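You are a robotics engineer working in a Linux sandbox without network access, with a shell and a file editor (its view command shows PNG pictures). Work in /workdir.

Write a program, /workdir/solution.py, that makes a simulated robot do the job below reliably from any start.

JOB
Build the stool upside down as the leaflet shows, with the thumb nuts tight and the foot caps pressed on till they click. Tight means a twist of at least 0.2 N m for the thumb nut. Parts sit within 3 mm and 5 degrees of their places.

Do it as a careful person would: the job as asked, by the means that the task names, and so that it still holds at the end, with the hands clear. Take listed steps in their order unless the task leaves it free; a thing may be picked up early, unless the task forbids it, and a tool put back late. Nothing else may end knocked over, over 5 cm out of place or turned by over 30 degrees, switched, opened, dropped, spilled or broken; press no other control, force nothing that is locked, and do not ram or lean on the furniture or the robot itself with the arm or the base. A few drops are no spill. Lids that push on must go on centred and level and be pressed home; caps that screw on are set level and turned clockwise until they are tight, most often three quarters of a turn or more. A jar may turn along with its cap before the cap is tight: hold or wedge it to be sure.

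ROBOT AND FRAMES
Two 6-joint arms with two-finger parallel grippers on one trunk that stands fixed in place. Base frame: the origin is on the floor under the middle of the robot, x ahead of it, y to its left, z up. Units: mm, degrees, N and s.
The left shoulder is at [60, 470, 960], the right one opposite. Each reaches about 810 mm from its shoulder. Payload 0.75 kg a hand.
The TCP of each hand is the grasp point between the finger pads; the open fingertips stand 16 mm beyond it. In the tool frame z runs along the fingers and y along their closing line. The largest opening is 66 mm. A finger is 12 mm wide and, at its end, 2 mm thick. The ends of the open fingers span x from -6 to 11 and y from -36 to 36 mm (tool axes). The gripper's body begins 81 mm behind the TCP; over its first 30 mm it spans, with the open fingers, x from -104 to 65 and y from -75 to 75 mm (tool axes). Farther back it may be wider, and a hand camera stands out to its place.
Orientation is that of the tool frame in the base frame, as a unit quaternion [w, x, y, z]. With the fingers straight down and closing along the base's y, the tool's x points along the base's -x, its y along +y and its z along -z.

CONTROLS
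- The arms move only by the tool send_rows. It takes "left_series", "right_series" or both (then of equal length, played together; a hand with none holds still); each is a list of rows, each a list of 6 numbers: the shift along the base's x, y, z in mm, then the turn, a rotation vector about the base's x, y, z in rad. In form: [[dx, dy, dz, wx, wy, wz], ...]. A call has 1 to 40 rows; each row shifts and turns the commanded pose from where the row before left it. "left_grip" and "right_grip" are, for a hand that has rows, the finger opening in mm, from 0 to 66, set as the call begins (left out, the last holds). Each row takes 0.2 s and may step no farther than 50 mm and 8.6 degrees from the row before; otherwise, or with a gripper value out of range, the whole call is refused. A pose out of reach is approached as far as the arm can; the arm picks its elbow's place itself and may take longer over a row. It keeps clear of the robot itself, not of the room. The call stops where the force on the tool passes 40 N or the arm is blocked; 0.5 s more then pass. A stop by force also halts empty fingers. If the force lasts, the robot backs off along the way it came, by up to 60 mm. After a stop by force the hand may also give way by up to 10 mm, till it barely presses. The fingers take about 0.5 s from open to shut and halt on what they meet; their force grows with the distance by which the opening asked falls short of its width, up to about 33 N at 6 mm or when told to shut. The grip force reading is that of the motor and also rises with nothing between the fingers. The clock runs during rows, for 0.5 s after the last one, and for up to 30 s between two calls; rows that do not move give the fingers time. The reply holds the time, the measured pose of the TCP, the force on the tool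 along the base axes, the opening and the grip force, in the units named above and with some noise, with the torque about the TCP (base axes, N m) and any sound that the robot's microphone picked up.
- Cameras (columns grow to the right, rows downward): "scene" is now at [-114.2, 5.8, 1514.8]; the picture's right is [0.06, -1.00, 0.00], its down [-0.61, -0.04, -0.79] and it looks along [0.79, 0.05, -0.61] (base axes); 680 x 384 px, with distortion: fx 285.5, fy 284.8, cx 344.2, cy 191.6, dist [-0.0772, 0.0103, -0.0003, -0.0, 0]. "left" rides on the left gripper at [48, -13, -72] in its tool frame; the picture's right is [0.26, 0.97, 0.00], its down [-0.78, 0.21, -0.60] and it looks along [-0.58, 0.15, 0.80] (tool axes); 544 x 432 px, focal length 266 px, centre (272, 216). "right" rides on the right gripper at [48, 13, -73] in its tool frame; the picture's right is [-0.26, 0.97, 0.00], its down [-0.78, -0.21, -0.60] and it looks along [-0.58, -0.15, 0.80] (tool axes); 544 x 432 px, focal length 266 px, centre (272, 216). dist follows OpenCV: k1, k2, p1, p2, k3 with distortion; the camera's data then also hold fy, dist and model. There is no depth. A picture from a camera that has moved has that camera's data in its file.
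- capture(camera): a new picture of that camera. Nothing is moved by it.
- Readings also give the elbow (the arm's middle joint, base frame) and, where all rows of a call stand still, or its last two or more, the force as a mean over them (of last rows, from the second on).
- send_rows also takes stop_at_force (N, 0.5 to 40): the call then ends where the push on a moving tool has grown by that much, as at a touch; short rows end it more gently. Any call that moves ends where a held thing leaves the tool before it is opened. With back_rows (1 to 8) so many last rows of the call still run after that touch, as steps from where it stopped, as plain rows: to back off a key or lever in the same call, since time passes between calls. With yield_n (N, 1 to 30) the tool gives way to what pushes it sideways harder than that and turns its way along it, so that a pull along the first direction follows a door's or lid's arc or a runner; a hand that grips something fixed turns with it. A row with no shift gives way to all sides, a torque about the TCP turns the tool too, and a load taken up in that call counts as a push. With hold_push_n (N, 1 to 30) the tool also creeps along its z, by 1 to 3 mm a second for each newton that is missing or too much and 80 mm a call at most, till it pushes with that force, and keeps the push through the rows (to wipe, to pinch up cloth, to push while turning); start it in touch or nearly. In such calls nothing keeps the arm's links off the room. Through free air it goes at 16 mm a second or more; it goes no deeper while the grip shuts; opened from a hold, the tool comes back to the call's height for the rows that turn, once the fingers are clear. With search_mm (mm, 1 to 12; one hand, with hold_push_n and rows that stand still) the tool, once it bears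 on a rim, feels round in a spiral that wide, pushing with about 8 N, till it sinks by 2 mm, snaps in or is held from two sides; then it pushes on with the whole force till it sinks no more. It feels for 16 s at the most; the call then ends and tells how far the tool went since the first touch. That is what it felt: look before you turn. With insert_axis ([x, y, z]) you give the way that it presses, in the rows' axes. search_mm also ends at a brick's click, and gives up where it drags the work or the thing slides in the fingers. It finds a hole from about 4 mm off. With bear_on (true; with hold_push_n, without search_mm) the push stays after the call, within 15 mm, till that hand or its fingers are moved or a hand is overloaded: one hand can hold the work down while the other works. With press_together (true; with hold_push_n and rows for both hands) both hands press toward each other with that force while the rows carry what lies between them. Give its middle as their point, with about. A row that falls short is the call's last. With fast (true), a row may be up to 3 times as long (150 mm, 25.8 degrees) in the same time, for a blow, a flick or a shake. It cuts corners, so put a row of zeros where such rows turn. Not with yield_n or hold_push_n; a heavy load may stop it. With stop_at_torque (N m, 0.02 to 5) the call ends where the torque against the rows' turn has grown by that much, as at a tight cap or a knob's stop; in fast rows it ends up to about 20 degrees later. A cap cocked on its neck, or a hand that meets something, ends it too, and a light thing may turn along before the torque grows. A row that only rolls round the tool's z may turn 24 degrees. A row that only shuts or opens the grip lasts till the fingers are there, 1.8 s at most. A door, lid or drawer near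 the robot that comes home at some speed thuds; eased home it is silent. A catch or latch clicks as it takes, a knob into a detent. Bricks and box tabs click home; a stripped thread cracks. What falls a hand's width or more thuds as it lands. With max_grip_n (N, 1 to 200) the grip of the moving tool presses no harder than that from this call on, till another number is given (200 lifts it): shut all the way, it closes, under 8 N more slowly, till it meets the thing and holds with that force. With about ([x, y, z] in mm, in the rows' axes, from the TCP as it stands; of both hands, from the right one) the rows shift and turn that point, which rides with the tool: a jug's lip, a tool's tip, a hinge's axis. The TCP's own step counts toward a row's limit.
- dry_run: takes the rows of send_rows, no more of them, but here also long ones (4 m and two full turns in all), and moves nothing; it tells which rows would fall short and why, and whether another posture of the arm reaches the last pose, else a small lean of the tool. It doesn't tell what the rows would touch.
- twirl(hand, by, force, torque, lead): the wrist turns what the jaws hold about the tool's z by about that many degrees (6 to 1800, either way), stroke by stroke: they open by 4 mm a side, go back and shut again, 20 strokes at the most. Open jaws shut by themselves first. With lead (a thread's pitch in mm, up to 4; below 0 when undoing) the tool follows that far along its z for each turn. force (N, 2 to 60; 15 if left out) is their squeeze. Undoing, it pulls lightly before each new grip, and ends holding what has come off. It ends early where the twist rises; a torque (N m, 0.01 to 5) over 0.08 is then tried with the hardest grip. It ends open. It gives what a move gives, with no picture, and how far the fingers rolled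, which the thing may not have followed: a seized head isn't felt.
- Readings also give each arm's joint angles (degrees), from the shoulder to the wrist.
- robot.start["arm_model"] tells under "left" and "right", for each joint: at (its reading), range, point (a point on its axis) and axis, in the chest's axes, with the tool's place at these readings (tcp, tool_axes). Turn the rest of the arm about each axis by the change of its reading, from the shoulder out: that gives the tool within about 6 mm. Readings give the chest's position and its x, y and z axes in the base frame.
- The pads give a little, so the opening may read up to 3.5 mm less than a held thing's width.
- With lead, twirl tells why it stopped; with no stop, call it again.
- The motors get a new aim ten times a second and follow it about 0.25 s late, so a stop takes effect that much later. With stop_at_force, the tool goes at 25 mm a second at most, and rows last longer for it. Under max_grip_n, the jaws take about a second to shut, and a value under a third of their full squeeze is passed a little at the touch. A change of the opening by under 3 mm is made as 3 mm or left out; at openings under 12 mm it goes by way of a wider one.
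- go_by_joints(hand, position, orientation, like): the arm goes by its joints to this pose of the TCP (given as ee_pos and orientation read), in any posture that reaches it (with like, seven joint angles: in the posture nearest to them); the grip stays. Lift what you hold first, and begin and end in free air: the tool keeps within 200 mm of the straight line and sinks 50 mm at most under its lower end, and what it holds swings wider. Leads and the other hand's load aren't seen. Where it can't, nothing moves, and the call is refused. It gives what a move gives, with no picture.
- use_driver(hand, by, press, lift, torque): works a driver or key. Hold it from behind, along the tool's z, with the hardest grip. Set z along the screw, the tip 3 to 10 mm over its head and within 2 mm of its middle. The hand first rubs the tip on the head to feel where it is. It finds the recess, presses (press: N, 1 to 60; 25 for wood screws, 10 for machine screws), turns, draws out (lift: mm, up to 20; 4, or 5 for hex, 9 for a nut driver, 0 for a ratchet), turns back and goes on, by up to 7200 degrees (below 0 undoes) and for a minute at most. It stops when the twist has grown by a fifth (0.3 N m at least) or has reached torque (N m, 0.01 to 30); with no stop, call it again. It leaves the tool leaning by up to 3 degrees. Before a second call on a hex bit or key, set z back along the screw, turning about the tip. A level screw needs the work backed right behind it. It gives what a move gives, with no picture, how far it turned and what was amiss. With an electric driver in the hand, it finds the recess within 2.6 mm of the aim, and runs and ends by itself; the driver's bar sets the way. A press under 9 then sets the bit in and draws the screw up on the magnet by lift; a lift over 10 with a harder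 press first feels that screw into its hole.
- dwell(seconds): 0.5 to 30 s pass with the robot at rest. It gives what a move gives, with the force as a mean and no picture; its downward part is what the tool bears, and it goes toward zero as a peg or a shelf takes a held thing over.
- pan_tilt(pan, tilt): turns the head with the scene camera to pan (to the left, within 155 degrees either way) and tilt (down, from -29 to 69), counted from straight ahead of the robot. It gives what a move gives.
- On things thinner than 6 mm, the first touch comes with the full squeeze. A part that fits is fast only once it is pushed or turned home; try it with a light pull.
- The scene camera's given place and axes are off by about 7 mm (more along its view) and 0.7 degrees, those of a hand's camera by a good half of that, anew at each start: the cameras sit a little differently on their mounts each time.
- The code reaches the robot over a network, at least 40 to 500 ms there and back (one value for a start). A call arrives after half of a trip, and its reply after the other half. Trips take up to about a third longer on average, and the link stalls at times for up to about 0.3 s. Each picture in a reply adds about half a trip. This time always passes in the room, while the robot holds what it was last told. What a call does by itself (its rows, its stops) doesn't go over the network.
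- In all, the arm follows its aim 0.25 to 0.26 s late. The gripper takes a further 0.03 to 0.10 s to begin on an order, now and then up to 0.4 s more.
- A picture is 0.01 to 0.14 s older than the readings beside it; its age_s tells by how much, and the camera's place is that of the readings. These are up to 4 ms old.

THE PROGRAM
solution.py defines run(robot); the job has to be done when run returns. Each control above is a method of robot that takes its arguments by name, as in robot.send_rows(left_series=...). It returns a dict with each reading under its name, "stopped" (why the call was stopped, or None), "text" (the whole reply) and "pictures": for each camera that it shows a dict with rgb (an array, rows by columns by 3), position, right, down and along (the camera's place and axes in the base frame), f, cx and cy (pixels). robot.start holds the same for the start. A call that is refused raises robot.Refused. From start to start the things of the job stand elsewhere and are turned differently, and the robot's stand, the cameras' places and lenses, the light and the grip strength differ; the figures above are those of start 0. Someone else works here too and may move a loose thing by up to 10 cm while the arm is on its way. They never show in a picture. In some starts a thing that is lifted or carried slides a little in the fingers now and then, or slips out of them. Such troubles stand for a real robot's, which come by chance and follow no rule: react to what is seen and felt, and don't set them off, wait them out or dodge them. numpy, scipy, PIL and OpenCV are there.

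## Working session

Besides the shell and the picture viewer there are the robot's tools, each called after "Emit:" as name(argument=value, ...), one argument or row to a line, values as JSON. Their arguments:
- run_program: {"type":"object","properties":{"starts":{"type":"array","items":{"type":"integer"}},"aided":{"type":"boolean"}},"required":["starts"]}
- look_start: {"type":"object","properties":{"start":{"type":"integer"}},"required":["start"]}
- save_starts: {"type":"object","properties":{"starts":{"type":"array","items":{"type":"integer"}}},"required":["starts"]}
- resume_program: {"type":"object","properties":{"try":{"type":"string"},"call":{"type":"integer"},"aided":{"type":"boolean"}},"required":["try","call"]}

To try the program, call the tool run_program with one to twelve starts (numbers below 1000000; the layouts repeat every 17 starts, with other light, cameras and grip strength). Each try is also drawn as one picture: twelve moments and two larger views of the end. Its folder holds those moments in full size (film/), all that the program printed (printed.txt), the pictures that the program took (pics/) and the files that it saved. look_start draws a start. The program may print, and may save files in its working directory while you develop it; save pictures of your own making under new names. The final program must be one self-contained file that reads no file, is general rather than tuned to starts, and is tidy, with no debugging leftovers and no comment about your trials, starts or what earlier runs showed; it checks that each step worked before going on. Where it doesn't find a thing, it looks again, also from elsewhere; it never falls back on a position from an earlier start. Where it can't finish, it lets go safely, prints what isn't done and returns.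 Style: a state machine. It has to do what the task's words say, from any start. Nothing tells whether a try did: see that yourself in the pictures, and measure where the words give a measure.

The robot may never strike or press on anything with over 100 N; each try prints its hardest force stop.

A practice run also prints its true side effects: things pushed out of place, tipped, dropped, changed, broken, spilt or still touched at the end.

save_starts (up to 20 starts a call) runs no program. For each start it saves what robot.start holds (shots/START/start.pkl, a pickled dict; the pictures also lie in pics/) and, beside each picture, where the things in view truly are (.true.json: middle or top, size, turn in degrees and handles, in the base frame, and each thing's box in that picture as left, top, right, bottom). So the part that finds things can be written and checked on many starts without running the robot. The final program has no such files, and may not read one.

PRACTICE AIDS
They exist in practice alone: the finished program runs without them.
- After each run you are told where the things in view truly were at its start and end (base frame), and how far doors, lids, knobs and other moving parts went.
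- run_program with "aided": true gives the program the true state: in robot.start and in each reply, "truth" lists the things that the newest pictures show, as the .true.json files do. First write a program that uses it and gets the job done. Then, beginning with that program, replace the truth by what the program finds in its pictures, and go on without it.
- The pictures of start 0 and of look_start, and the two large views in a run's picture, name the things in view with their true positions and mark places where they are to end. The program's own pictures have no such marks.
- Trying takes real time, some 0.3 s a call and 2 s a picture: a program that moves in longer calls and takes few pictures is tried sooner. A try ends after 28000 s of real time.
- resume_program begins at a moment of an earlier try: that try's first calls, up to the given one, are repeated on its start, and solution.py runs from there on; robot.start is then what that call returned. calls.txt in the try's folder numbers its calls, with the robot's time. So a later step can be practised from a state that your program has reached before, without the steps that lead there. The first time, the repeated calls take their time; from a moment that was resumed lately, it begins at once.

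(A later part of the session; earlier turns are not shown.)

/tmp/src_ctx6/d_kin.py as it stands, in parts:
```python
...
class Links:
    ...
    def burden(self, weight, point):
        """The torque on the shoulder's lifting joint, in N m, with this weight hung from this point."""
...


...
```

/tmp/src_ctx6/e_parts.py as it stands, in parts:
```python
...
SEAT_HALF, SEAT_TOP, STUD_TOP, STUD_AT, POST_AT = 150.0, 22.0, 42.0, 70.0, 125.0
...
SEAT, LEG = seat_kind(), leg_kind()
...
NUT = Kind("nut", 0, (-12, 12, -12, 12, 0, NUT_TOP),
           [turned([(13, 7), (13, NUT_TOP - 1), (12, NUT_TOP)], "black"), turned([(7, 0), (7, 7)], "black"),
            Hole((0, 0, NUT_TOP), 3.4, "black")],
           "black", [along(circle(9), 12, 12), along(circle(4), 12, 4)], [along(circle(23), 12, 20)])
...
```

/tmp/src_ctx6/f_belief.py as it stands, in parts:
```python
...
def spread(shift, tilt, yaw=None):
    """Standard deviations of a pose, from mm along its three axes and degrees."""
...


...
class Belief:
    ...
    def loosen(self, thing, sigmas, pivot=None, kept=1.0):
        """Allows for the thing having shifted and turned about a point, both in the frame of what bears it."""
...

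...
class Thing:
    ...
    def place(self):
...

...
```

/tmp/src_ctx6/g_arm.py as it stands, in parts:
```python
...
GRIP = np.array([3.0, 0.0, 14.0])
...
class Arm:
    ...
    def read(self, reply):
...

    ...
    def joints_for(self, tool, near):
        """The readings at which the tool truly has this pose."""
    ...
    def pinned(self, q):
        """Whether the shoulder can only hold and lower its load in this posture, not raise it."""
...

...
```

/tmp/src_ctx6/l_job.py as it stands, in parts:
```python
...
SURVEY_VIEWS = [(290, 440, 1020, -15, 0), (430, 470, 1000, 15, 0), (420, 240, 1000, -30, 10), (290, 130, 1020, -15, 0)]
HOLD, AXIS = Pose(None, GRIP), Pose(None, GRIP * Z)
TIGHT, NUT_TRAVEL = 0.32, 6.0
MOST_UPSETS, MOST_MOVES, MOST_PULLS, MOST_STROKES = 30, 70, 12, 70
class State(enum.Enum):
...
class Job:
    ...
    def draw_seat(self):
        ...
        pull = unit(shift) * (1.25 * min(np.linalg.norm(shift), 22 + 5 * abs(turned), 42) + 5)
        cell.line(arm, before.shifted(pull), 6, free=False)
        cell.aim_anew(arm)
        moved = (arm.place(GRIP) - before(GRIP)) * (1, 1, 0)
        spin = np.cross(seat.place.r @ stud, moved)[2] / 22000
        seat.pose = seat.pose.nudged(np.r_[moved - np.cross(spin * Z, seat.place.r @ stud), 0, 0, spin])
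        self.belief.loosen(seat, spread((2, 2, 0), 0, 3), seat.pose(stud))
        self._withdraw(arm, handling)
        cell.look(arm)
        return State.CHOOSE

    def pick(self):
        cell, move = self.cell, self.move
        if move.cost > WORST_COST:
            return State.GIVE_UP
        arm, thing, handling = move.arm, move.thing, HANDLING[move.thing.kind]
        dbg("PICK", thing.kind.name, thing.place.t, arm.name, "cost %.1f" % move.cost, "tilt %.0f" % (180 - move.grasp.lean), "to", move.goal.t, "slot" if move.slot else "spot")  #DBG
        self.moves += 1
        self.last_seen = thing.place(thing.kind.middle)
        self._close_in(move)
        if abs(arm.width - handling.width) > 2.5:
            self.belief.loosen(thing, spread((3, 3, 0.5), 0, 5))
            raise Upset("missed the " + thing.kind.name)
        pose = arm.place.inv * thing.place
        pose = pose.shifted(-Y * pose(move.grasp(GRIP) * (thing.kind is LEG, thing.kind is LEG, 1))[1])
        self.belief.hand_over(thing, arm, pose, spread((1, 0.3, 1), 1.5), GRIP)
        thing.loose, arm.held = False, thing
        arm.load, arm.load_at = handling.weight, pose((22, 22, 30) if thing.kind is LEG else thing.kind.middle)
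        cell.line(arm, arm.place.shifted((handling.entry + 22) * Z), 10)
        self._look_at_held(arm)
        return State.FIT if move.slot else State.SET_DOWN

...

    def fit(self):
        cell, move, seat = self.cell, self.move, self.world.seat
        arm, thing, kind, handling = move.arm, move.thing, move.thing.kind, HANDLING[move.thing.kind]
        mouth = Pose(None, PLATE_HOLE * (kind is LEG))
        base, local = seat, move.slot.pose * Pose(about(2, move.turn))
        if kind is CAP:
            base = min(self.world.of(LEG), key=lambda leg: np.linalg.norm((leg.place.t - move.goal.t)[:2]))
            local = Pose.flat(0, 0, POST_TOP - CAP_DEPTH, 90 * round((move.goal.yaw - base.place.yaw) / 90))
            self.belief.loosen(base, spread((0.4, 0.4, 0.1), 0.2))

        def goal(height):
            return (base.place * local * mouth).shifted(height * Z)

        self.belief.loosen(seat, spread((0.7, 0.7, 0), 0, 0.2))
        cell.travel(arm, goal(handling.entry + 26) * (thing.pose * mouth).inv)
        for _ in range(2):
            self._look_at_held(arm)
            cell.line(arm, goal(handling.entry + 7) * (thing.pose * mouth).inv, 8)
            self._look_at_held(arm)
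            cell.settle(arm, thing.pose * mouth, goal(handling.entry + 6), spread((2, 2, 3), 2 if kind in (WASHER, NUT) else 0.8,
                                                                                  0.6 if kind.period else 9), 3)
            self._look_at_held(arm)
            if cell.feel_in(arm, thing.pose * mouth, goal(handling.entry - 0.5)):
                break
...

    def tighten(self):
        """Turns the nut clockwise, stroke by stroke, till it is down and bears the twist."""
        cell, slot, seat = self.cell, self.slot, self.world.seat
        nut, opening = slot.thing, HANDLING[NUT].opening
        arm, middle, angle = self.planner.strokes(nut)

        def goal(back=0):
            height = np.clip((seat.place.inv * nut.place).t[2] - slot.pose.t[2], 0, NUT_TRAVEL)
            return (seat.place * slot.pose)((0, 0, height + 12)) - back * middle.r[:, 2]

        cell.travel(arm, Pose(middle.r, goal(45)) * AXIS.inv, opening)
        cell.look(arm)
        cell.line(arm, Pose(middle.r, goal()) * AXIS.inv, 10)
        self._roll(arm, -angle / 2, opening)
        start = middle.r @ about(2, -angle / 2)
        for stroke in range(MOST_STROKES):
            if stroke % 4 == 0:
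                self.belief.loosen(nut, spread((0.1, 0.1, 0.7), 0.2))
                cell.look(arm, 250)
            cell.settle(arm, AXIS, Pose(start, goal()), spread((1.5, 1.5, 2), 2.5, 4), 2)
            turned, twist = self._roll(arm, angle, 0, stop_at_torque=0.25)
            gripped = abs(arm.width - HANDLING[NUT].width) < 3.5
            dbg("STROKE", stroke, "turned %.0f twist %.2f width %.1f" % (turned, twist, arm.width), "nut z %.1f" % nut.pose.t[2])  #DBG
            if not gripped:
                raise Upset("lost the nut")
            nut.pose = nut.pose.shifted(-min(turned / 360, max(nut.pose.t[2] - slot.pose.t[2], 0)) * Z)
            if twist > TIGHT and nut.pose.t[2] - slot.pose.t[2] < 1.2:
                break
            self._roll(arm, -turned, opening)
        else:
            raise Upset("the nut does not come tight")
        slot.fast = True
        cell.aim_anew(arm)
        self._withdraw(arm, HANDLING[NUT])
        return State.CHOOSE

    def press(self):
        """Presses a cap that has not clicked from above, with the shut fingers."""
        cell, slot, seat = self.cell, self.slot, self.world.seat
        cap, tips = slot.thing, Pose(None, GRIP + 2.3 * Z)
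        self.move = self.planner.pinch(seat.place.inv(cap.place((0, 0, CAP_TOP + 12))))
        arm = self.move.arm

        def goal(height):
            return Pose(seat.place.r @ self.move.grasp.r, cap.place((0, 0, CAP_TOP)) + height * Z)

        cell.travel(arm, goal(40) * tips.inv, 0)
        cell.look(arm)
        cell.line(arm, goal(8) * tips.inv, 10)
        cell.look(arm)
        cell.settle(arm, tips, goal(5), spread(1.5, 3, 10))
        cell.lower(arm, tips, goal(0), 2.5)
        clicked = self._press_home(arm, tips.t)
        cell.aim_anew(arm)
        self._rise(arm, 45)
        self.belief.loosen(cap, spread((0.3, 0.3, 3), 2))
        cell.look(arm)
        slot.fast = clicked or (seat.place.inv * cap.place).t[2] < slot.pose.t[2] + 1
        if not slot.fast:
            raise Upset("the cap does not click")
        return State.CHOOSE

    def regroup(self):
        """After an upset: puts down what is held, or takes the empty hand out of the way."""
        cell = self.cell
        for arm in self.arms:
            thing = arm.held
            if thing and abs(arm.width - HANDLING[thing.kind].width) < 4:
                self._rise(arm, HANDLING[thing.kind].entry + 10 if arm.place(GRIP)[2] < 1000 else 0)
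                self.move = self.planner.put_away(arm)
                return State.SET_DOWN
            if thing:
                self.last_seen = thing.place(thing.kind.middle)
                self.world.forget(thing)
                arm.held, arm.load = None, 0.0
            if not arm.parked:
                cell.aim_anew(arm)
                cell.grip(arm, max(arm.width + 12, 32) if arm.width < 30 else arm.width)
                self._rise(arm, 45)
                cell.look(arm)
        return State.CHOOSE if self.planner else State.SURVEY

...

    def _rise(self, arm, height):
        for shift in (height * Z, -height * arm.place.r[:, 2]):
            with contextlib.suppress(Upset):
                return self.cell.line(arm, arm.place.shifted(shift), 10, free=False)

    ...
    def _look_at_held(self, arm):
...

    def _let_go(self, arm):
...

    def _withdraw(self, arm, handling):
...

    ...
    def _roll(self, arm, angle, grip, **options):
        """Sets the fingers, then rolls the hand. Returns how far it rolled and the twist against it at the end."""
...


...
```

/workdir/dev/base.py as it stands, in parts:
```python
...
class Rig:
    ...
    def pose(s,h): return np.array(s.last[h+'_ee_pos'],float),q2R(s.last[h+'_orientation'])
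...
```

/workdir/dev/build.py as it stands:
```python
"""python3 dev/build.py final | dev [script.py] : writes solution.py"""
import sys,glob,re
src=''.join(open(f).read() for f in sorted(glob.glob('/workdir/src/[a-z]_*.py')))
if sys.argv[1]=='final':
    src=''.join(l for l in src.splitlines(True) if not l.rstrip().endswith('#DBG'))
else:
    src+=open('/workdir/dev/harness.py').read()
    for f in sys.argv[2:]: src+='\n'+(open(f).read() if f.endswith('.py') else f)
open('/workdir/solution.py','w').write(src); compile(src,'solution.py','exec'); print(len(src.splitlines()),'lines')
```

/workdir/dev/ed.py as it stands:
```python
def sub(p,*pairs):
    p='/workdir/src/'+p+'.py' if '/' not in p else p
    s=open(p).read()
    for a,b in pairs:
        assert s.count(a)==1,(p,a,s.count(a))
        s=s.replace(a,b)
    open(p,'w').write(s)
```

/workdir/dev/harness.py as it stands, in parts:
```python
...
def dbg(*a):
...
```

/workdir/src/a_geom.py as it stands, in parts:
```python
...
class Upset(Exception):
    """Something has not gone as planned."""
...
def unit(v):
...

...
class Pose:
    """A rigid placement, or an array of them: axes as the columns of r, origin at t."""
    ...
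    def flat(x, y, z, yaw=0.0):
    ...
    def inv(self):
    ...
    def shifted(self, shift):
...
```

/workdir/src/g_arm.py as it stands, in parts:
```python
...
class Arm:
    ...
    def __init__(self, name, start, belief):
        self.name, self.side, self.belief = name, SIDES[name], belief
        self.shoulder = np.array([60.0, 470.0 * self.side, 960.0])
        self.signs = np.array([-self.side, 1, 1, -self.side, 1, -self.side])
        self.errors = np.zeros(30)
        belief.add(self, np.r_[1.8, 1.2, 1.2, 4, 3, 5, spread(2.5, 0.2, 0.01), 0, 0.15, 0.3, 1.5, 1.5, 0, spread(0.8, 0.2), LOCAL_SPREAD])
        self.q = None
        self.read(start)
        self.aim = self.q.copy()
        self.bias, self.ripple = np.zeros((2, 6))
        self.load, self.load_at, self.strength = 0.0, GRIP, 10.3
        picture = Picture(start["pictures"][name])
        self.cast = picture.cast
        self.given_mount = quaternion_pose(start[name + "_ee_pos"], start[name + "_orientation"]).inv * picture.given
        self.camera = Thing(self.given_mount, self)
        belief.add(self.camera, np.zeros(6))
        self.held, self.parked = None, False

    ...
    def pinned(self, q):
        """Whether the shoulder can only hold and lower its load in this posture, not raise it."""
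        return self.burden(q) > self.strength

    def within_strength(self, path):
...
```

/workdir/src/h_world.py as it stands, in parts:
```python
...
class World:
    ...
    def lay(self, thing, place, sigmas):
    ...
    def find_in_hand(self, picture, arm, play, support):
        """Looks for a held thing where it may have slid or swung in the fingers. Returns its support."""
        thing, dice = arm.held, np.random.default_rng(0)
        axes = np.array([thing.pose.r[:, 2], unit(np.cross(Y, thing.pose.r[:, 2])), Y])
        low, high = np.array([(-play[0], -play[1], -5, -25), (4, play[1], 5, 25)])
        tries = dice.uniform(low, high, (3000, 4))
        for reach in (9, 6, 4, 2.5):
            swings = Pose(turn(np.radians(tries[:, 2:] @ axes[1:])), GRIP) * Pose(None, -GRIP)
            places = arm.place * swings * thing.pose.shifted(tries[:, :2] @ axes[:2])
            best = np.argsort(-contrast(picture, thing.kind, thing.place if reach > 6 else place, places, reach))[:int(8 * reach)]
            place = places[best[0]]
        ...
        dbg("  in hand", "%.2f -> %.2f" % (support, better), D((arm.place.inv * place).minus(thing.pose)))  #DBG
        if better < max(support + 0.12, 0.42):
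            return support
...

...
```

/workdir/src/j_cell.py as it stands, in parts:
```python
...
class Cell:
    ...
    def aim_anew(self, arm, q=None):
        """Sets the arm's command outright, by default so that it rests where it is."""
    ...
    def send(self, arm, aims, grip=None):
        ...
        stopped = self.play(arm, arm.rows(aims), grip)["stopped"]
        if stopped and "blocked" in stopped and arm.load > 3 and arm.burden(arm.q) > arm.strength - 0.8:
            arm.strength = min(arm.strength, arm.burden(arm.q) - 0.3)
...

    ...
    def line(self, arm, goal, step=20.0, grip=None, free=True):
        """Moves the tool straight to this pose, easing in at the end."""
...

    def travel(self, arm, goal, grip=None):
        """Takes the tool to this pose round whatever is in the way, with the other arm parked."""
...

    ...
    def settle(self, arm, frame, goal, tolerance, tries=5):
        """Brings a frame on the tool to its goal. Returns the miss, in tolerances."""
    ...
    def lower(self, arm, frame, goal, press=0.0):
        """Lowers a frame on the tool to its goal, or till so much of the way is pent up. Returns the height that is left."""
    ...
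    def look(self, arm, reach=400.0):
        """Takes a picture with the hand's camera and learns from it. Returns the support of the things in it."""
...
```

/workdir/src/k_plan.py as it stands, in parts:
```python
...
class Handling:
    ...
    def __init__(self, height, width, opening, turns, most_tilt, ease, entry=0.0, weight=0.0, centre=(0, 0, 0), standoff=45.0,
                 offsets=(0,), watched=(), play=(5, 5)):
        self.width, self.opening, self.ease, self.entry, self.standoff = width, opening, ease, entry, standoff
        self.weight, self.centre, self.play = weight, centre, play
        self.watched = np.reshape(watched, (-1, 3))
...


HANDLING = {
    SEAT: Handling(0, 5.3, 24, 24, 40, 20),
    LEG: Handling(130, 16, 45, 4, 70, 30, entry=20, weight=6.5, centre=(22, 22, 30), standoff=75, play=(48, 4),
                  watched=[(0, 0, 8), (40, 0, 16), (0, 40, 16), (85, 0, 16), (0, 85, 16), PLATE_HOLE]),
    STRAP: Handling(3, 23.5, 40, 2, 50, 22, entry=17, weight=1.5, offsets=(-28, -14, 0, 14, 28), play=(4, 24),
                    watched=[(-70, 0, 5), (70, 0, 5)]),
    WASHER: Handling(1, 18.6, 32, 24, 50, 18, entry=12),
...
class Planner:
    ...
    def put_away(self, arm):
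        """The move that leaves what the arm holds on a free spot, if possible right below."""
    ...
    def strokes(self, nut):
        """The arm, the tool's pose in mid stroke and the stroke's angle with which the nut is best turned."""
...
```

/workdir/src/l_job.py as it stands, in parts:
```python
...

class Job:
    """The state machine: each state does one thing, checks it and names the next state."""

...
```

```bash
cd /workdir; cat > /tmp/e1.py <<'EOF'
exec(open('/workdir/dev/ed.py').read())
sub('h_world',("max(support + 0.12, 0.42)","max(support + 0.15, 0.53)"))
sub('g_arm',("        return self.burden(q) > self.strength\n","        return (self.burden(q) > self.strength) & (not self.sliding)\n"),
 ("self.held, self.parked = None, False","self.held, self.parked, self.sliding = None, False, False"))
sub('j_cell',('''if stopped and "blocked" in stopped and arm.load > 3 and''','''if stopped and "blocked" in stopped and arm.load > 3 and not arm.sliding and'''),
('''    def travel(self''','''    def slide(self, arm, goal):
        """Slides what the arm holds over the table, which bears the weight that the shoulder cannot."""
        arm.sliding = True
        try:
            self.line(arm, goal * arm.held.pose.inv, 9, free=False)
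        finally:
            arm.sliding = False

    def travel(self'''))
s=open('/workdir/src/l_job.py').read()
a=s.index('        arm.load, arm.load_at = handling.weight'); b=s.index('    def fit(self)')
s=s[:a]+'''        arm.load, arm.load_at = handling.weight, pose(handling.centre)
        if move.slides:
            cell.slide(arm, move.goal.shifted(Z))
        else:
            cell.line(arm, arm.place.shifted((handling.entry + 22) * Z), 10)
            self._look_at_held(arm)
        return State.FIT if move.slot else State.SET_DOWN

    def set_down(self):
        cell, move = self.cell, self.move
        arm, thing = move.arm, move.thing
        if np.linalg.norm((thing.place.t - move.goal.t)[:2]) > 25 and not move.slides:
            cell.travel(arm, move.goal.shifted(28 * Z) * thing.pose.inv)
        cell.look(arm)
        goal = Pose.flat(*thing.place.t[:2], move.goal.t[2], thing.place.yaw)
        with contextlib.suppress(Upset):
            if thing.place(thing.kind.corners)[:, 2].min() > goal.t[2] + 8:
                cell.line(arm, goal.shifted(6 * Z) * thing.pose.inv, 8)
            cell.lower(arm, thing.pose, goal, 2.5)
        self._let_go(arm)
        self.world.lay(thing, Pose.flat(*thing.place.t[:2], goal.t[2], thing.place.yaw), spread((3, 3, 0.2), 0.1, 3))
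        thing.loose = True
        self._withdraw(arm, HANDLING[thing.kind])
        cell.look(arm)
        return State.CHOOSE

'''+s[b:]
a=s.index('    def tighten(self)'); b=s.index('    def press(self)')
s=s[:a]+'''    def tighten(self):
        """Turns the nut clockwise, stroke by stroke, till it is down and bears the twist."""
        cell, slot, seat = self.cell, self.slot, self.world.seat
        nut, handling = slot.thing, HANDLING[NUT]
        arm, middle, angle = self.planner.strokes(nut)

        def height():
            return (seat.place.inv * nut.place).t[2] - slot.pose.t[2]

        def goal(r, back=0):
            return Pose(r, (seat.place * slot.pose)((0, 0, np.clip(height(), 0, NUT_TRAVEL) + 10)) - back * r[:, 2])

        cell.travel(arm, goal(middle.r, 45) * AXIS.inv, handling.opening)
        cell.look(arm)
        cell.line(arm, goal(middle.r) * AXIS.inv, 10)
        first, stalls = arm.aim[5] - angle / 2, 0
        for stroke in range(MOST_STROKES):
            self._roll(arm, first - arm.aim[5], handling.opening)
            if stroke % 4 == 0 or stalls:
                self.belief.loosen(nut, spread((0.1, 0.1, 0.7), 0.2))
                cell.look(arm, 250)
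            miss = goal(middle.r).t - (arm.place * AXIS).t
            if stroke == 0 or np.any(abs(miss @ arm.place.r) > (2.2, 2.8, 1.8)):
                cell.settle(arm, AXIS, goal(arm.place.r), spread(1.2, 3), 3)
                cell.aim_anew(arm)
            turned, twist = self._roll(arm, angle, 0, stop_at_torque=0.25)
            if turned < angle - 8:
                twist = self._roll(arm, 2.5, 0)[1]
            dbg("STROKE", stroke, "turned %.0f twist %.2f width %.1f" % (turned, twist, arm.width), "height %.1f" % height(), "miss", miss @ arm.place.r)  #DBG
            if abs(arm.width - handling.width) > 3.5:
                raise Upset("lost hold of the nut")
            nut.pose = nut.pose.shifted(-np.clip(height(), 0, turned / 360) * Z)
            stalls = stalls + 1 if twist > TIGHT else 0
            if stalls > 2 or stalls and height() < 1.0:
                break
        if not stalls or height() > 2.5:
            raise Upset("the nut does not come tight")
        slot.fast = True
        cell.aim_anew(arm)
        self._withdraw(arm, handling)
        return State.CHOOSE

'''+s[b:]
open('/workdir/src/l_job.py','w').write(s)
sub('l_job',("Pose(None, GRIP * Z)\n","Pose(None, GRIP * (0.5, 0, 1))\n"),("TIGHT, NUT_TRAVEL = 0.32, 6.0","TIGHT, NUT_TRAVEL = 0.3, 6.0"),
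('''        cell.travel(arm, goal(handling.entry + 26) * (thing.pose * mouth).inv)
''','''        above = goal(handling.entry + 26) * (thing.pose * mouth).inv
        if arm.pinned(arm.joints_for(above, None)):
            above = above.shifted(8 * unit((arm.shoulder - above.t) * (1, 1, 0)))
        cell.travel(arm, above)
'''),
('''            self._look_at_held(arm)
            if cell.feel_in''','''            if self._look_at_held(arm) < kind.least_support:
                raise Upset("the %s is not seen clearly in the hand" % kind.name)
            if cell.feel_in'''),
('''        thing = arm.held
        if abs(arm.width - HANDLING[thing.kind].width) > 4:
            raise Upset("dropped the " + thing.kind.name)
        self.cell.look(arm)
''','''        """Makes sure that the thing is still well held. Returns its support in the picture."""
        thing, handling = arm.held, HANDLING[arm.held.kind]
        if abs(arm.width - handling.width) > 4:
            raise Upset("dropped the " + thing.kind.name)
        support = self.cell.look(arm).get(thing, 1.0)
        slip = (self.move.grasp * thing.pose)
        if np.linalg.norm(slip.inv(self.move.grasp(GRIP)) - self.move.grasp(GRIP)) > handling.most_slip or slip.lean > 14:
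            raise Upset("the %s has slipped in the fingers" % thing.kind.name)
        return support
'''.replace("slip = (self.move.grasp * thing.pose)","slip = self.move.grasp * thing.pose")),
('''                self._rise(arm, HANDLING[thing.kind].entry + 10 if arm.place(GRIP)[2] < 1000 else 0)
                self.move = self.planner.put_away(arm)
''','''                cell.look(arm)
                self.move = self.planner.put_away(arm)
                low = thing.place(thing.kind.corners)[:, 2].min() < self.world.table.place.t[2] + STUD_TOP + 5
                if low and np.linalg.norm((self.move.goal.t - thing.place.t)[:2]) > 25:
                    self._rise(arm, HANDLING[thing.kind].entry + 10)
'''),
('''    def _rise(self, arm, height):
        for shift in (height * Z, -height * arm.place.r[:, 2]):
''','''    def _rise(self, arm, height):
        for shift in (height * Z, -height * arm.place.r[:, 2]):
'''))
sub('k_plan',("watched=(), play=(5, 5)):","watched=(), play=(5, 5), most_slip=5.0):"),
 ("self.weight, self.centre, self.play = weight, centre, play","self.weight, self.centre, self.play, self.most_slip = weight, centre, play, most_slip"),
 ("standoff=75, play=(48, 4),","standoff=75, play=(48, 4), most_slip=20,"),("play=(4, 24),\n","play=(4, 24), most_slip=20,\n"))
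EOF
python3 /tmp/e1.py; grep -n "slip\b" src/l_job.py
```

```text
409:        slip = self.move.grasp * thing.pose
410:        if np.linalg.norm(slip.inv(self.move.grasp(GRIP)) - self.move.grasp(GRIP)) > handling.most_slip or slip.lean > 14:
```

```bash
cd /workdir; cat > /tmp/e1.py <<'EOF'
exec(open('/workdir/dev/ed.py').read())
sub('k_plan',("most_slip=5.0","most_slip=6.5"))
sub('l_job',('''            if thing.place(thing.kind.corners)[:, 2].min() > goal.t[2] + 8:
                cell.line(arm, goal.shifted(6 * Z) * thing.pose.inv, 8)
            cell.lower(arm, thing.pose, goal, 2.5)
''','''            if clearance(thing, goal.t[2]) > 8:
                cell.line(arm, goal.shifted(6 * Z) * thing.pose.inv, 8)
            if clearance(thing, goal.t[2]) > 1.5:
                cell.lower(arm, thing.pose, goal, 2.5 * (thing.kind is not LEG))
'''),
("low = thing.place(thing.kind.corners)[:, 2].min() < self.world.table.place.t[2] + STUD_TOP + 5","low = clearance(thing, self.world.table.place.t[2]) < STUD_TOP + 5"),
('''class Job:''','''def clearance(thing, level):
    return thing.place(thing.kind.corners)[:, 2].min() - level


class Job:'''))
EOF
python3 /tmp/e1.py; cat > dev/p_caps.py <<'EOF'
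_slots=stool_slots
def stool_slots(g):
    s=_slots(g); return s[:4]+s[-4:]
EOF
cat > dev/st.sh <<'EOF'
#!/bin/bash
# st.sh RUN : short status of all starts of a run
for d in /workdir/runs/$1_start*; do echo "## $(basename $d) $(tail -1 $d/dbg.txt | cut -c1-12) $(tail -2 $d/printed.txt | tr '\n' ' ' | cut -c1-150)"; grep -h "UPSET" $d/dbg.txt | cut -c1-${2:-130}; done
EOF
chmod +x dev/st.sh
python3 dev/build.py dev dev/p_caps.py "STOP_AT=lambda job: job.upsets>=4 or _S.now>1000"
```

```text
2452 lines
```

Emit:
run_program(
  starts=[0,1,2,3,5,9],
)

```text
start 0: the program ran to its end; ended at 916 s after 440 calls; force stops 0; side effects: none; picture: runs/025_start0/film.png
truly, at the start (base frame, mm): stool seat middle [608.0, 68.0, 761.0], turned 87.0 degrees; tie strap middle [506.0, 343.0, 756.0], turned -67.0 degrees; tie strap middle [556.0, 364.0, 756.0], turned -67.0 degrees; gold stool leg middle [711.0, 535.0, 829.0], turned -58.0 degrees; washer middle [478.0, -139.0, 759.0], turned -97.0 degrees; gold stool leg middle [774.0, 348.0, 829.0], turned -116.0 degrees; washer middle [471.0, -189.0, 759.0], turned -97.0 degrees; gold stool leg middle [702.0, -210.0, 829.0], turned -89.0 degrees; washer middle [465.0, -238.0, 759.0], turned -97.0 degrees; gold stool leg middle [556.0, -425.0, 829.0], turned 10.0 degrees; thumb nut middle [405.0, -149.0, 748.0], turned 111.0 degrees; foot cap middle [557.0, 497.0, 752.0], turned -13.0 degrees; thumb nut middle [710.0, -331.0, 748.0], turned -57.0 degrees; foot cap middle [407.0, 220.0, 752.0], turned 173.0 degrees; thumb nut middle [394.0, -389.0, 748.0], turned 20.0 degrees; foot cap middle [367.0, 323.0, 752.0], turned 59.0 degrees
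truly, at the end (base frame, mm): stool seat middle [476.0, 107.0, 761.0], turned 88.0 degrees; tie strap middle [506.0, 343.0, 756.0], turned -67.0 degrees; tie strap middle [556.0, 364.0, 756.0], turned -67.0 degrees; gold stool leg middle [395.0, 195.0, 851.0], turned -92.0 degrees; gold stool leg middle [564.0, 189.0, 851.0], turned 178.0 degrees; gold stool leg middle [558.0, 18.0, 851.0], turned 88.0 degrees; gold stool leg middle [388.0, 24.0, 851.0], turned -2.0 degrees; thumb nut middle [405.0, -149.0, 748.0], turned 111.0 degrees; foot cap middle [692.0, 225.0, 752.0], turned 97.0 degrees; thumb nut middle [710.0, -331.0, 748.0], turned -57.0 degrees; foot cap middle [448.0, 300.0, 752.0], turned 169.0 degrees; thumb nut middle [394.0, -389.0, 748.0], turned 20.0 degrees; foot cap middle [367.0, 323.0, 752.0], turned 59.0 degrees; thumb nut middle [400.0, 388.0, 748.0], turned -95.0 degrees; foot cap middle [433.0, 324.0, 752.0], turned -153.0 degrees
Not done: cap, cap, cap, cap.

start 1: the program ran to its end; ended at 299 s after 199 calls; force stops 0; side effects: none; picture: runs/025_start1/film.png
truly, at the start (base frame, mm): stool seat middle [430.0, 100.0, 761.0], turned -92.0 degrees; tie strap middle [401.0, 426.0, 756.0], turned -95.0 degrees; tie strap middle [454.0, 421.0, 756.0], turned -95.0 degrees; gold stool leg middle [566.0, 465.0, 829.0], turned 180.0 degrees; washer middle [392.0, -147.0, 759.0], turned -88.0 degrees; gold stool leg middle [553.0, 346.0, 829.0], turned -173.0 degrees; washer middle [393.0, -197.0, 759.0], turned -88.0 degrees; gold stool leg middle [597.0, -149.0, 829.0], turned 164.0 degrees; washer middle [395.0, -247.0, 759.0], turned -88.0 degrees; gold stool leg middle [570.0, -346.0, 829.0],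 turned -119.0 degrees; washer middle [396.0, -297.0, 759.0], turned -88.0 degrees; thumb nut middle [465.0, -172.0, 748.0], turned 127.0 degrees; foot cap middle [284.0, 501.0, 752.0], turned 104.0 degrees; thumb nut middle [275.0, -314.0, 748.0], turned -163.0 degrees; foot cap middle [513.0, 571.0, 752.0], turned -122.0 degrees; thumb nut middle [273.0, -149.0, 748.0], turned 141.0 degrees
truly, at the end (base frame, mm): stool seat middle [430.0, 100.0, 761.0], turned -92.0 degrees; tie strap middle [401.0, 426.0, 756.0], turned -95.0 degrees; tie strap middle [454.0, 421.0, 756.0], turned -95.0 degrees; gold stool leg middle [517.0, 183.0, 851.0], turned 179.0 degrees; washer middle [392.0, -147.0, 759.0], turned -88.0 degrees; gold stool leg middle [348.0, 187.0, 851.0], turned -92.0 degrees; gold stool leg middle [628.0, 28.0, 800.0], turned 91.0 degrees; gold stool leg middle [342.0, 19.0, 851.0], turned -2.0 degrees; thumb nut middle [465.0, -172.0, 748.0], turned 127.0 degrees; foot cap middle [284.0, 501.0, 752.0], turned 104.0 degrees; thumb nut middle [275.0, -314.0, 748.0], turned -163.0 degrees; foot cap middle [513.0, 571.0, 752.0], turned -122.0 degrees; thumb nut middle [273.0, -149.0, 748.0], turned 141.0 degrees; foot cap middle [314.0, 564.0, 752.0], turned 40.0 degrees; thumb nut middle [548.0, -247.0, 748.0], turned 76.0 degrees; foot cap middle [631.0, 152.0, 752.0], turned -81.0 degrees
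Not done: leg, cap, cap, cap, cap.

start 2: the program ran to its end; ended at 433 s after 267 calls; force stops 0; side effects: st foot3 on the floor; st leg1 is still touched; picture: runs/025_start2/film.png
truly, at the start (base frame, mm): stool seat middle [550.0, 50.0, 761.0], turned -90.0 degrees; tie strap middle [450.0, 360.0, 756.0], turned -94.0 degrees; tie strap middle [503.0, 357.0, 756.0], turned -94.0 degrees; gold stool leg middle [616.0, 389.0, 829.0], turned -12.0 degrees; washer middle [465.0, -163.0, 759.0], turned -76.0 degrees; gold stool leg middle [858.0, 381.0, 829.0], turned -16.0 degrees; washer middle [477.0, -212.0, 759.0], turned -76.0 degrees; gold stool leg middle [699.0, -192.0, 829.0], turned -38.0 degrees; washer middle [489.0, -260.0, 759.0], turned -76.0 degrees; gold stool leg middle [697.0, -372.0, 829.0], turned -175.0 degrees; washer middle [501.0, -309.0, 759.0], turned -76.0 degrees; thumb nut middle [388.0, -309.0, 748.0], turned 63.0 degrees; foot cap middle [473.0, 543.0, 752.0], turned -18.0 degrees; thumb nut middle [402.0, -408.0, 748.0], turned -42.0 degrees; foot cap middle [390.0, 283.0, 752.0], turned -146.0 degrees; thumb nut middle [511.0, -366.0, 748.0], turned 1.0 degrees
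truly, at the end (base frame, mm): stool seat middle [462.0, 19.0, 761.0], turned -91.0 degrees; tie strap middle [450.0, 360.0, 756.0], turned -94.0 degrees; tie strap middle [503.0, 357.0, 756.0], turned -94.0 degrees; gold stool leg middle [379.0, 104.0, 851.0], turned -91.0 degrees; washer middle [465.0, -163.0, 759.0], turned -76.0 degrees; gold stool leg middle [439.0, 485.0, 882.0], turned 48.0 degrees; washer middle [477.0, -212.0, 759.0], turned -76.0 degrees; gold stool leg middle [377.0, -65.0, 851.0], turned -1.0 degrees; washer middle [489.0, -260.0, 759.0], turned -76.0 degrees; gold stool leg middle [545.0, -68.0, 851.0], turned 89.0 degrees; washer middle [501.0, -309.0, 759.0], turned -76.0 degrees; thumb nut middle [388.0, -309.0, 748.0], turned 63.0 degrees; thumb nut middle [402.0, -408.0, 748.0], turned -42.0 degrees; foot cap middle [390.0, 283.0, 752.0], turned -146.0 degrees; thumb nut middle [511.0, -366.0, 748.0], turned 1.0 degrees; foot cap middle [384.0, 232.0, 752.0], turned 47.0 degrees
Not done: leg, cap, cap, cap, cap.

start 3: the program ran to its end; ended at 707 s after 494 calls; force stops 0; side effects: none; picture: runs/025_start3/film.png
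truly, at the start (base frame, mm): stool seat middle [430.0, 37.0, 761.0], turned -87.0 degrees; tie strap middle [382.0, 334.0, 756.0], turned -89.0 degrees; tie strap middle [436.0, 335.0, 756.0], turned -89.0 degrees; gold stool leg middle [522.0, 309.0, 829.0], turned 175.0 degrees; washer middle [390.0, -175.0, 759.0], turned -90.0 degrees; gold stool leg middle [681.0, 507.0, 829.0], turned -47.0 degrees; washer middle [390.0, -225.0, 759.0], turned -90.0 degrees; gold stool leg middle [641.0, -288.0, 829.0], turned -15.0 degrees; washer middle [390.0, -275.0, 759.0], turned -90.0 degrees; gold stool leg middle [490.0, -311.0, 829.0], turned 36.0 degrees; washer middle [390.0, -325.0, 759.0], turned -90.0 degrees; thumb nut middle [440.0, -426.0, 748.0], turned 72.0 degrees; foot cap middle [349.0, 544.0, 752.0], turned -31.0 degrees; thumb nut middle [451.0, -176.0, 748.0], turned -174.0 degrees; foot cap middle [460.0, 475.0, 752.0], turned 128.0 degrees; thumb nut middle [354.0, -388.0, 748.0], turned 109.0 degrees
truly, at the end (base frame, mm): stool seat middle [430.0, 37.0, 761.0], turned -87.0 degrees; tie strap middle [382.0, 334.0, 756.0], turned -89.0 degrees; tie strap middle [436.0, 335.0, 756.0], turned -89.0 degrees; gold stool leg middle [341.0, 116.0, 851.0], turned -87.0 degrees; washer middle [390.0, -175.0, 759.0], turned -90.0 degrees; gold stool leg middle [509.0, 127.0, 851.0], turned -176.0 degrees; washer middle [390.0, -225.0, 759.0], turned -90.0 degrees; gold stool leg middle [519.0, -44.0, 851.0], turned 92.0 degrees; washer middle [390.0, -275.0, 759.0], turned -90.0 degrees; gold stool leg middle [349.0, -53.0, 851.0], turned 3.0 degrees; washer middle [390.0, -325.0, 759.0], turned -90.0 degrees; thumb nut middle [440.0, -426.0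, 748.0], turned 72.0 degrees; foot cap middle [311.0, -95.0, 934.0], turned 93.0 degrees; thumb nut middle [451.0, -176.0, 748.0], turned -174.0 degrees; foot cap middle [298.0, 154.0, 934.0], turned 93.0 degrees; thumb nut middle [354.0, -388.0, 748.0], turned 109.0 degrees
The stool is built.

start 5: the program ran to its end; ended at 518 s after 360 calls; force stops 0; side effects: st foot0 is still touched; picture: runs/025_start5/film.png
truly, at the start (base frame, mm): stool seat middle [450.0, 100.0, 761.0], turned -90.0 degrees; tie strap middle [401.0, 431.0, 756.0], turned -79.0 degrees; tie strap middle [453.0, 442.0, 756.0], turned -79.0 degrees; gold stool leg middle [574.0, 531.0, 829.0], turned -111.0 degrees; washer middle [323.0, -159.0, 759.0], turned -84.0 degrees; gold stool leg middle [564.0, 378.0, 829.0], turned -163.0 degrees; washer middle [329.0, -209.0, 759.0], turned -84.0 degrees; gold stool leg middle [528.0, -135.0, 829.0], turned -93.0 degrees; washer middle [335.0, -259.0, 759.0], turned -84.0 degrees; gold stool leg middle [749.0, -244.0, 829.0], turned -86.0 degrees; washer middle [340.0, -308.0, 759.0], turned -84.0 degrees; thumb nut middle [265.0, 37.0, 748.0], turned -70.0 degrees; foot cap middle [336.0, 305.0, 752.0], turned -85.0 degrees; thumb nut middle [269.0, -225.0, 748.0], turned 72.0 degrees; foot cap middle [424.0, 281.0, 752.0], turned 54.0 degrees; thumb nut middle [484.0, -297.0, 748.0], turned 64.0 degrees
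truly, at the end (base frame, mm): stool seat middle [450.0, 100.0, 761.0], turned -90.0 degrees; tie strap middle [401.0, 431.0, 756.0], turned -79.0 degrees; tie strap middle [453.0, 442.0, 756.0], turned -79.0 degrees; gold stool leg middle [365.0, 184.0, 851.0], turned -89.0 degrees; washer middle [323.0, -159.0, 759.0], turned -84.0 degrees; gold stool leg middle [534.0, 185.0, 851.0], turned -180.0 degrees; washer middle [329.0, -209.0, 759.0], turned -84.0 degrees; gold stool leg middle [366.0, 15.0, 851.0], turned 0.0 degrees; washer middle [335.0, -259.0, 759.0], turned -84.0 degrees; gold stool leg middle [535.0, 14.0, 851.0], turned 90.0 degrees; washer middle [340.0, -308.0, 759.0], turned -84.0 degrees; thumb nut middle [265.0, 37.0, 748.0], turned -70.0 degrees; foot cap middle [298.0, 600.0, 1047.0], turned -160.0 degrees; thumb nut middle [269.0, -225.0, 748.0], turned 72.0 degrees; foot cap middle [424.0, 281.0, 752.0], turned 54.0 degrees; thumb nut middle [484.0, -297.0, 748.0], turned 64.0 degrees
Not done: cap, cap, cap.

start 9: the program ran to its end; ended at 887 s after 450 calls; force stops 0; side effects: none; picture: runs/025_start9/film.png
truly, at the start (base frame, mm): stool seat middle [508.0, -26.0, 761.0], turned -177.0 degrees; tie strap middle [387.0, 236.0, 756.0], turned -82.0 degrees; tie strap middle [441.0, 244.0, 756.0], turned -82.0 degrees; gold stool leg middle [591.0, 240.0, 829.0], turned 75.0 degrees; washer middle [418.0, -281.0, 759.0], turned -97.0 degrees; gold stool leg middle [845.0, 271.0, 829.0], turned -58.0 degrees; washer middle [412.0, -331.0, 759.0], turned -97.0 degrees; gold stool leg middle [695.0, -370.0, 829.0], turned -128.0 degrees; washer middle [406.0, -381.0, 759.0], turned -97.0 degrees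; gold stool leg middle [468.0, -556.0, 829.0], turned -28.0 degrees; washer middle [400.0, -430.0, 759.0], turned -97.0 degrees; thumb nut middle [309.0, -180.0, 748.0], turned -104.0 degrees; foot cap middle [307.0, 367.0, 752.0], turned 144.0 degrees; thumb nut middle [320.0, -305.0, 748.0], turned 87.0 degrees; foot cap middle [490.0, 364.0, 752.0], turned 177.0 degrees; thumb nut middle [563.0, -255.0, 748.0], turned -70.0 degrees
truly, at the end (base frame, mm): stool seat middle [495.0, -14.0, 761.0], turned -177.0 degrees; tie strap middle [387.0, 236.0, 756.0], turned -82.0 degrees; tie strap middle [441.0, 244.0, 756.0], turned -82.0 degrees; gold stool leg middle [405.0, 66.0, 851.0], turned -87.0 degrees; washer middle [418.0, -281.0, 759.0], turned -97.0 degrees; gold stool leg middle [574.0, 76.0, 851.0], turned -176.0 degrees; washer middle [412.0, -331.0, 759.0], turned -97.0 degrees; gold stool leg middle [585.0, -94.0, 851.0], turned 93.0 degrees; washer middle [406.0, -381.0, 759.0], turned -97.0 degrees; gold stool leg middle [415.0, -103.0, 851.0], turned 3.0 degrees; washer middle [400.0, -430.0, 759.0], turned -97.0 degrees; thumb nut middle [309.0, -180.0, 748.0], turned -104.0 degrees; foot cap middle [363.0, 103.0, 934.0], turned 93.0 degrees; thumb nut middle [320.0, -305.0, 748.0], turned 87.0 degrees; foot cap middle [461.0, 323.0, 752.0], turned -10.0 degrees; thumb nut middle [563.0, -255.0, 748.0], turned -70.0 degrees
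Not done: cap, cap, cap.
```

```bash
cd /workdir; dev/st.sh 025 150; grep -h "PICK leg\|in hand" runs/025_start[12]/dbg.txt | cut -c1-130
```

```text
## 025_start0  440  915.8  Not done: cap, cap, cap, cap. 
 339  607.4 UPSET CHECK Upset('the cap does not sit right')
## 025_start1  199  298.7  Not done: leg, cap, cap, cap, cap. 
  90  131.7 UPSET PICK Upset('the leg is not where it was')
  96  146.4 UPSET PICK Upset('the leg is not seen clearly')
 102  157.9 UPSET PICK Upset('the leg is not where it was')
 198  293.9 UPSET CHECK Upset('the leg does not sit right')
## 025_start2  267  433.3  Not done: leg, cap, cap, cap, cap. 
  25   42.1 UPSET PICK Upset('the nut is not seen clearly')
 261  427.3 UPSET FIT Upset('the arm was held up')
 264  430.3 UPSET SET_DOWN Upset('the arm was held up')
 267  433.3 UPSET SET_DOWN Upset('the arm was held up')
## 025_start3  494  707.2  The stool is built. 
  82  130.6 UPSET PICK Upset('the leg is not where it was')
 163  241.3 UPSET CHECK Upset('the leg does not sit right')
 242  349.4 UPSET CHECK Upset('the leg does not sit right')
## 025_start5  360  518.2  Not done: cap, cap, cap. 
 186  282.4 UPSET FIT Upset('the arm was held up')
 193  291.0 UPSET SET_DOWN Upset('out of reach')
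 244  379.6 UPSET PICK Upset('the cap is not where it was')
 359  514.9 UPSET FIT Upset('the cap does not go on')
## 025_start9  450  886.4  Not done: cap, cap, cap. 
 192  351.5 UPSET PICK Upset('the leg is not where it was')
 310  527.2 UPSET FIT Upset('out of reach')
 333  562.8 UPSET FIT Upset('stopped in row 9 (left hand): the held thing left the tool; the commanded pose is now the measured one')
  23   37.1 PICK leg [595.38 495.94 737.41] left cost 5.5 tilt 5 to [548.99 211.79 759.53] slot
  62   86.7 PICK leg [578.02 381.78 737.68] left cost 3.9 tilt 25 to [299.28 220.44 759.53] slot
  87  121.0 PICK leg [ 549.34 -301.37  737.59] right cost 6.1 tilt 15 to [291.09 -30.79 759.59] slot
  94  137.0 PICK leg [ 525.16 -386.13  737.84] right cost 1.6 tilt 15 to [291.37 -30.82 759.83] slot
 100  151.2 PICK leg [ 525.16 -385.98  737.93] right cost 2.0 tilt 20 to [291.47 -30.82 759.92] slot
 106  162.7 PICK leg [ 525.86 -384.34  737.95] right cost 1.9 tilt 15 to [291.49 -30.86 759.9 ] slot
 140  211.0 PICK leg [ 639.07 -130.89  737.42] right cost 22.1 tilt 40 to [ 635.01 -166.8   737.49] spot
 155  232.3 PICK leg [ 633.55 -160.49  737.57] right cost 9.9 tilt 35 to [542.87 -37.39 760.47] slot
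 172  258.8   in hand 0.52 -> 0.50 [-0.22  0.51  0.09 -0.32 -0.07  0.09]
 174  261.1   in hand 0.51 -> 0.52 [-0.26  0.78  0.08 -0.5  -0.08  0.14]
 178  264.4   in hand 0.52 -> 0.54 [-0.29  0.8   0.14 -0.52 -0.09  0.13]
  38   57.2   in hand 0.43 -> 0.45 [ -7.3   -1.91   4.22   5.03 -21.12   0.35]
  40   59.7   in hand 0.20 -> 0.40 [-2.41 -1.65  7.09  5.   11.82  0.09]
  89  138.7 PICK leg [591.92 363.96 741.52] left cost 7.7 tilt 15 to [569.41 530.6  741.48] spot
 103  168.1 PICK leg [568.48 523.66 741.23] left cost 2.7 tilt 25 to [359.45 145.99 762.28] slot
 136  208.4 PICK leg [ 665.66 -198.16  740.69] right cost 19.7 tilt 50 to [ 569.44 -519.44  740.59] spot
 156  243.3 PICK leg [ 567.02 -523.43  740.56] right cost 4.5 tilt 25 to [ 356.7  -104.    761.65] slot
 165  256.6   in hand 0.51 -> 0.54 [ 0.51  0.3   0.63  0.12 -0.67  0.17]
 167  261.4   in hand 0.50 -> 0.54 [-0.33  0.29  1.37 -0.41  0.35  0.25]
 169  263.7   in hand 0.48 -> 0.55 [ 0.74  0.36  0.4   0.2  -0.87  0.19]
 170  263.7   in hand 0.49 -> 0.55 [ 0.72  0.36  0.47  0.19 -0.8   0.21]
 180  276.2 PICK leg [ 754.07 -330.78  739.8 ] right cost 22.0 tilt 45 to [ 574.86 -466.19  739.74] spot
 196  307.9 PICK leg [ 577.01 -466.75  739.71] right cost 8.4 tilt 45 to [ 605.98 -107.42  761.84] slot
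 205  325.9   in hand 0.55 -> 0.54 [ 0.01  0.02 -0.03 -0.02  0.    0.01]
 228  358.6 PICK leg [835.49 358.52 739.8 ] left cost 48.5 tilt 65 to [705.58 345.43 739.82] spot
 247  398.9 PICK leg [705.69 349.99 739.71] left cost 13.1 tilt 55 to [610.86 142.82 761.05] slot
```

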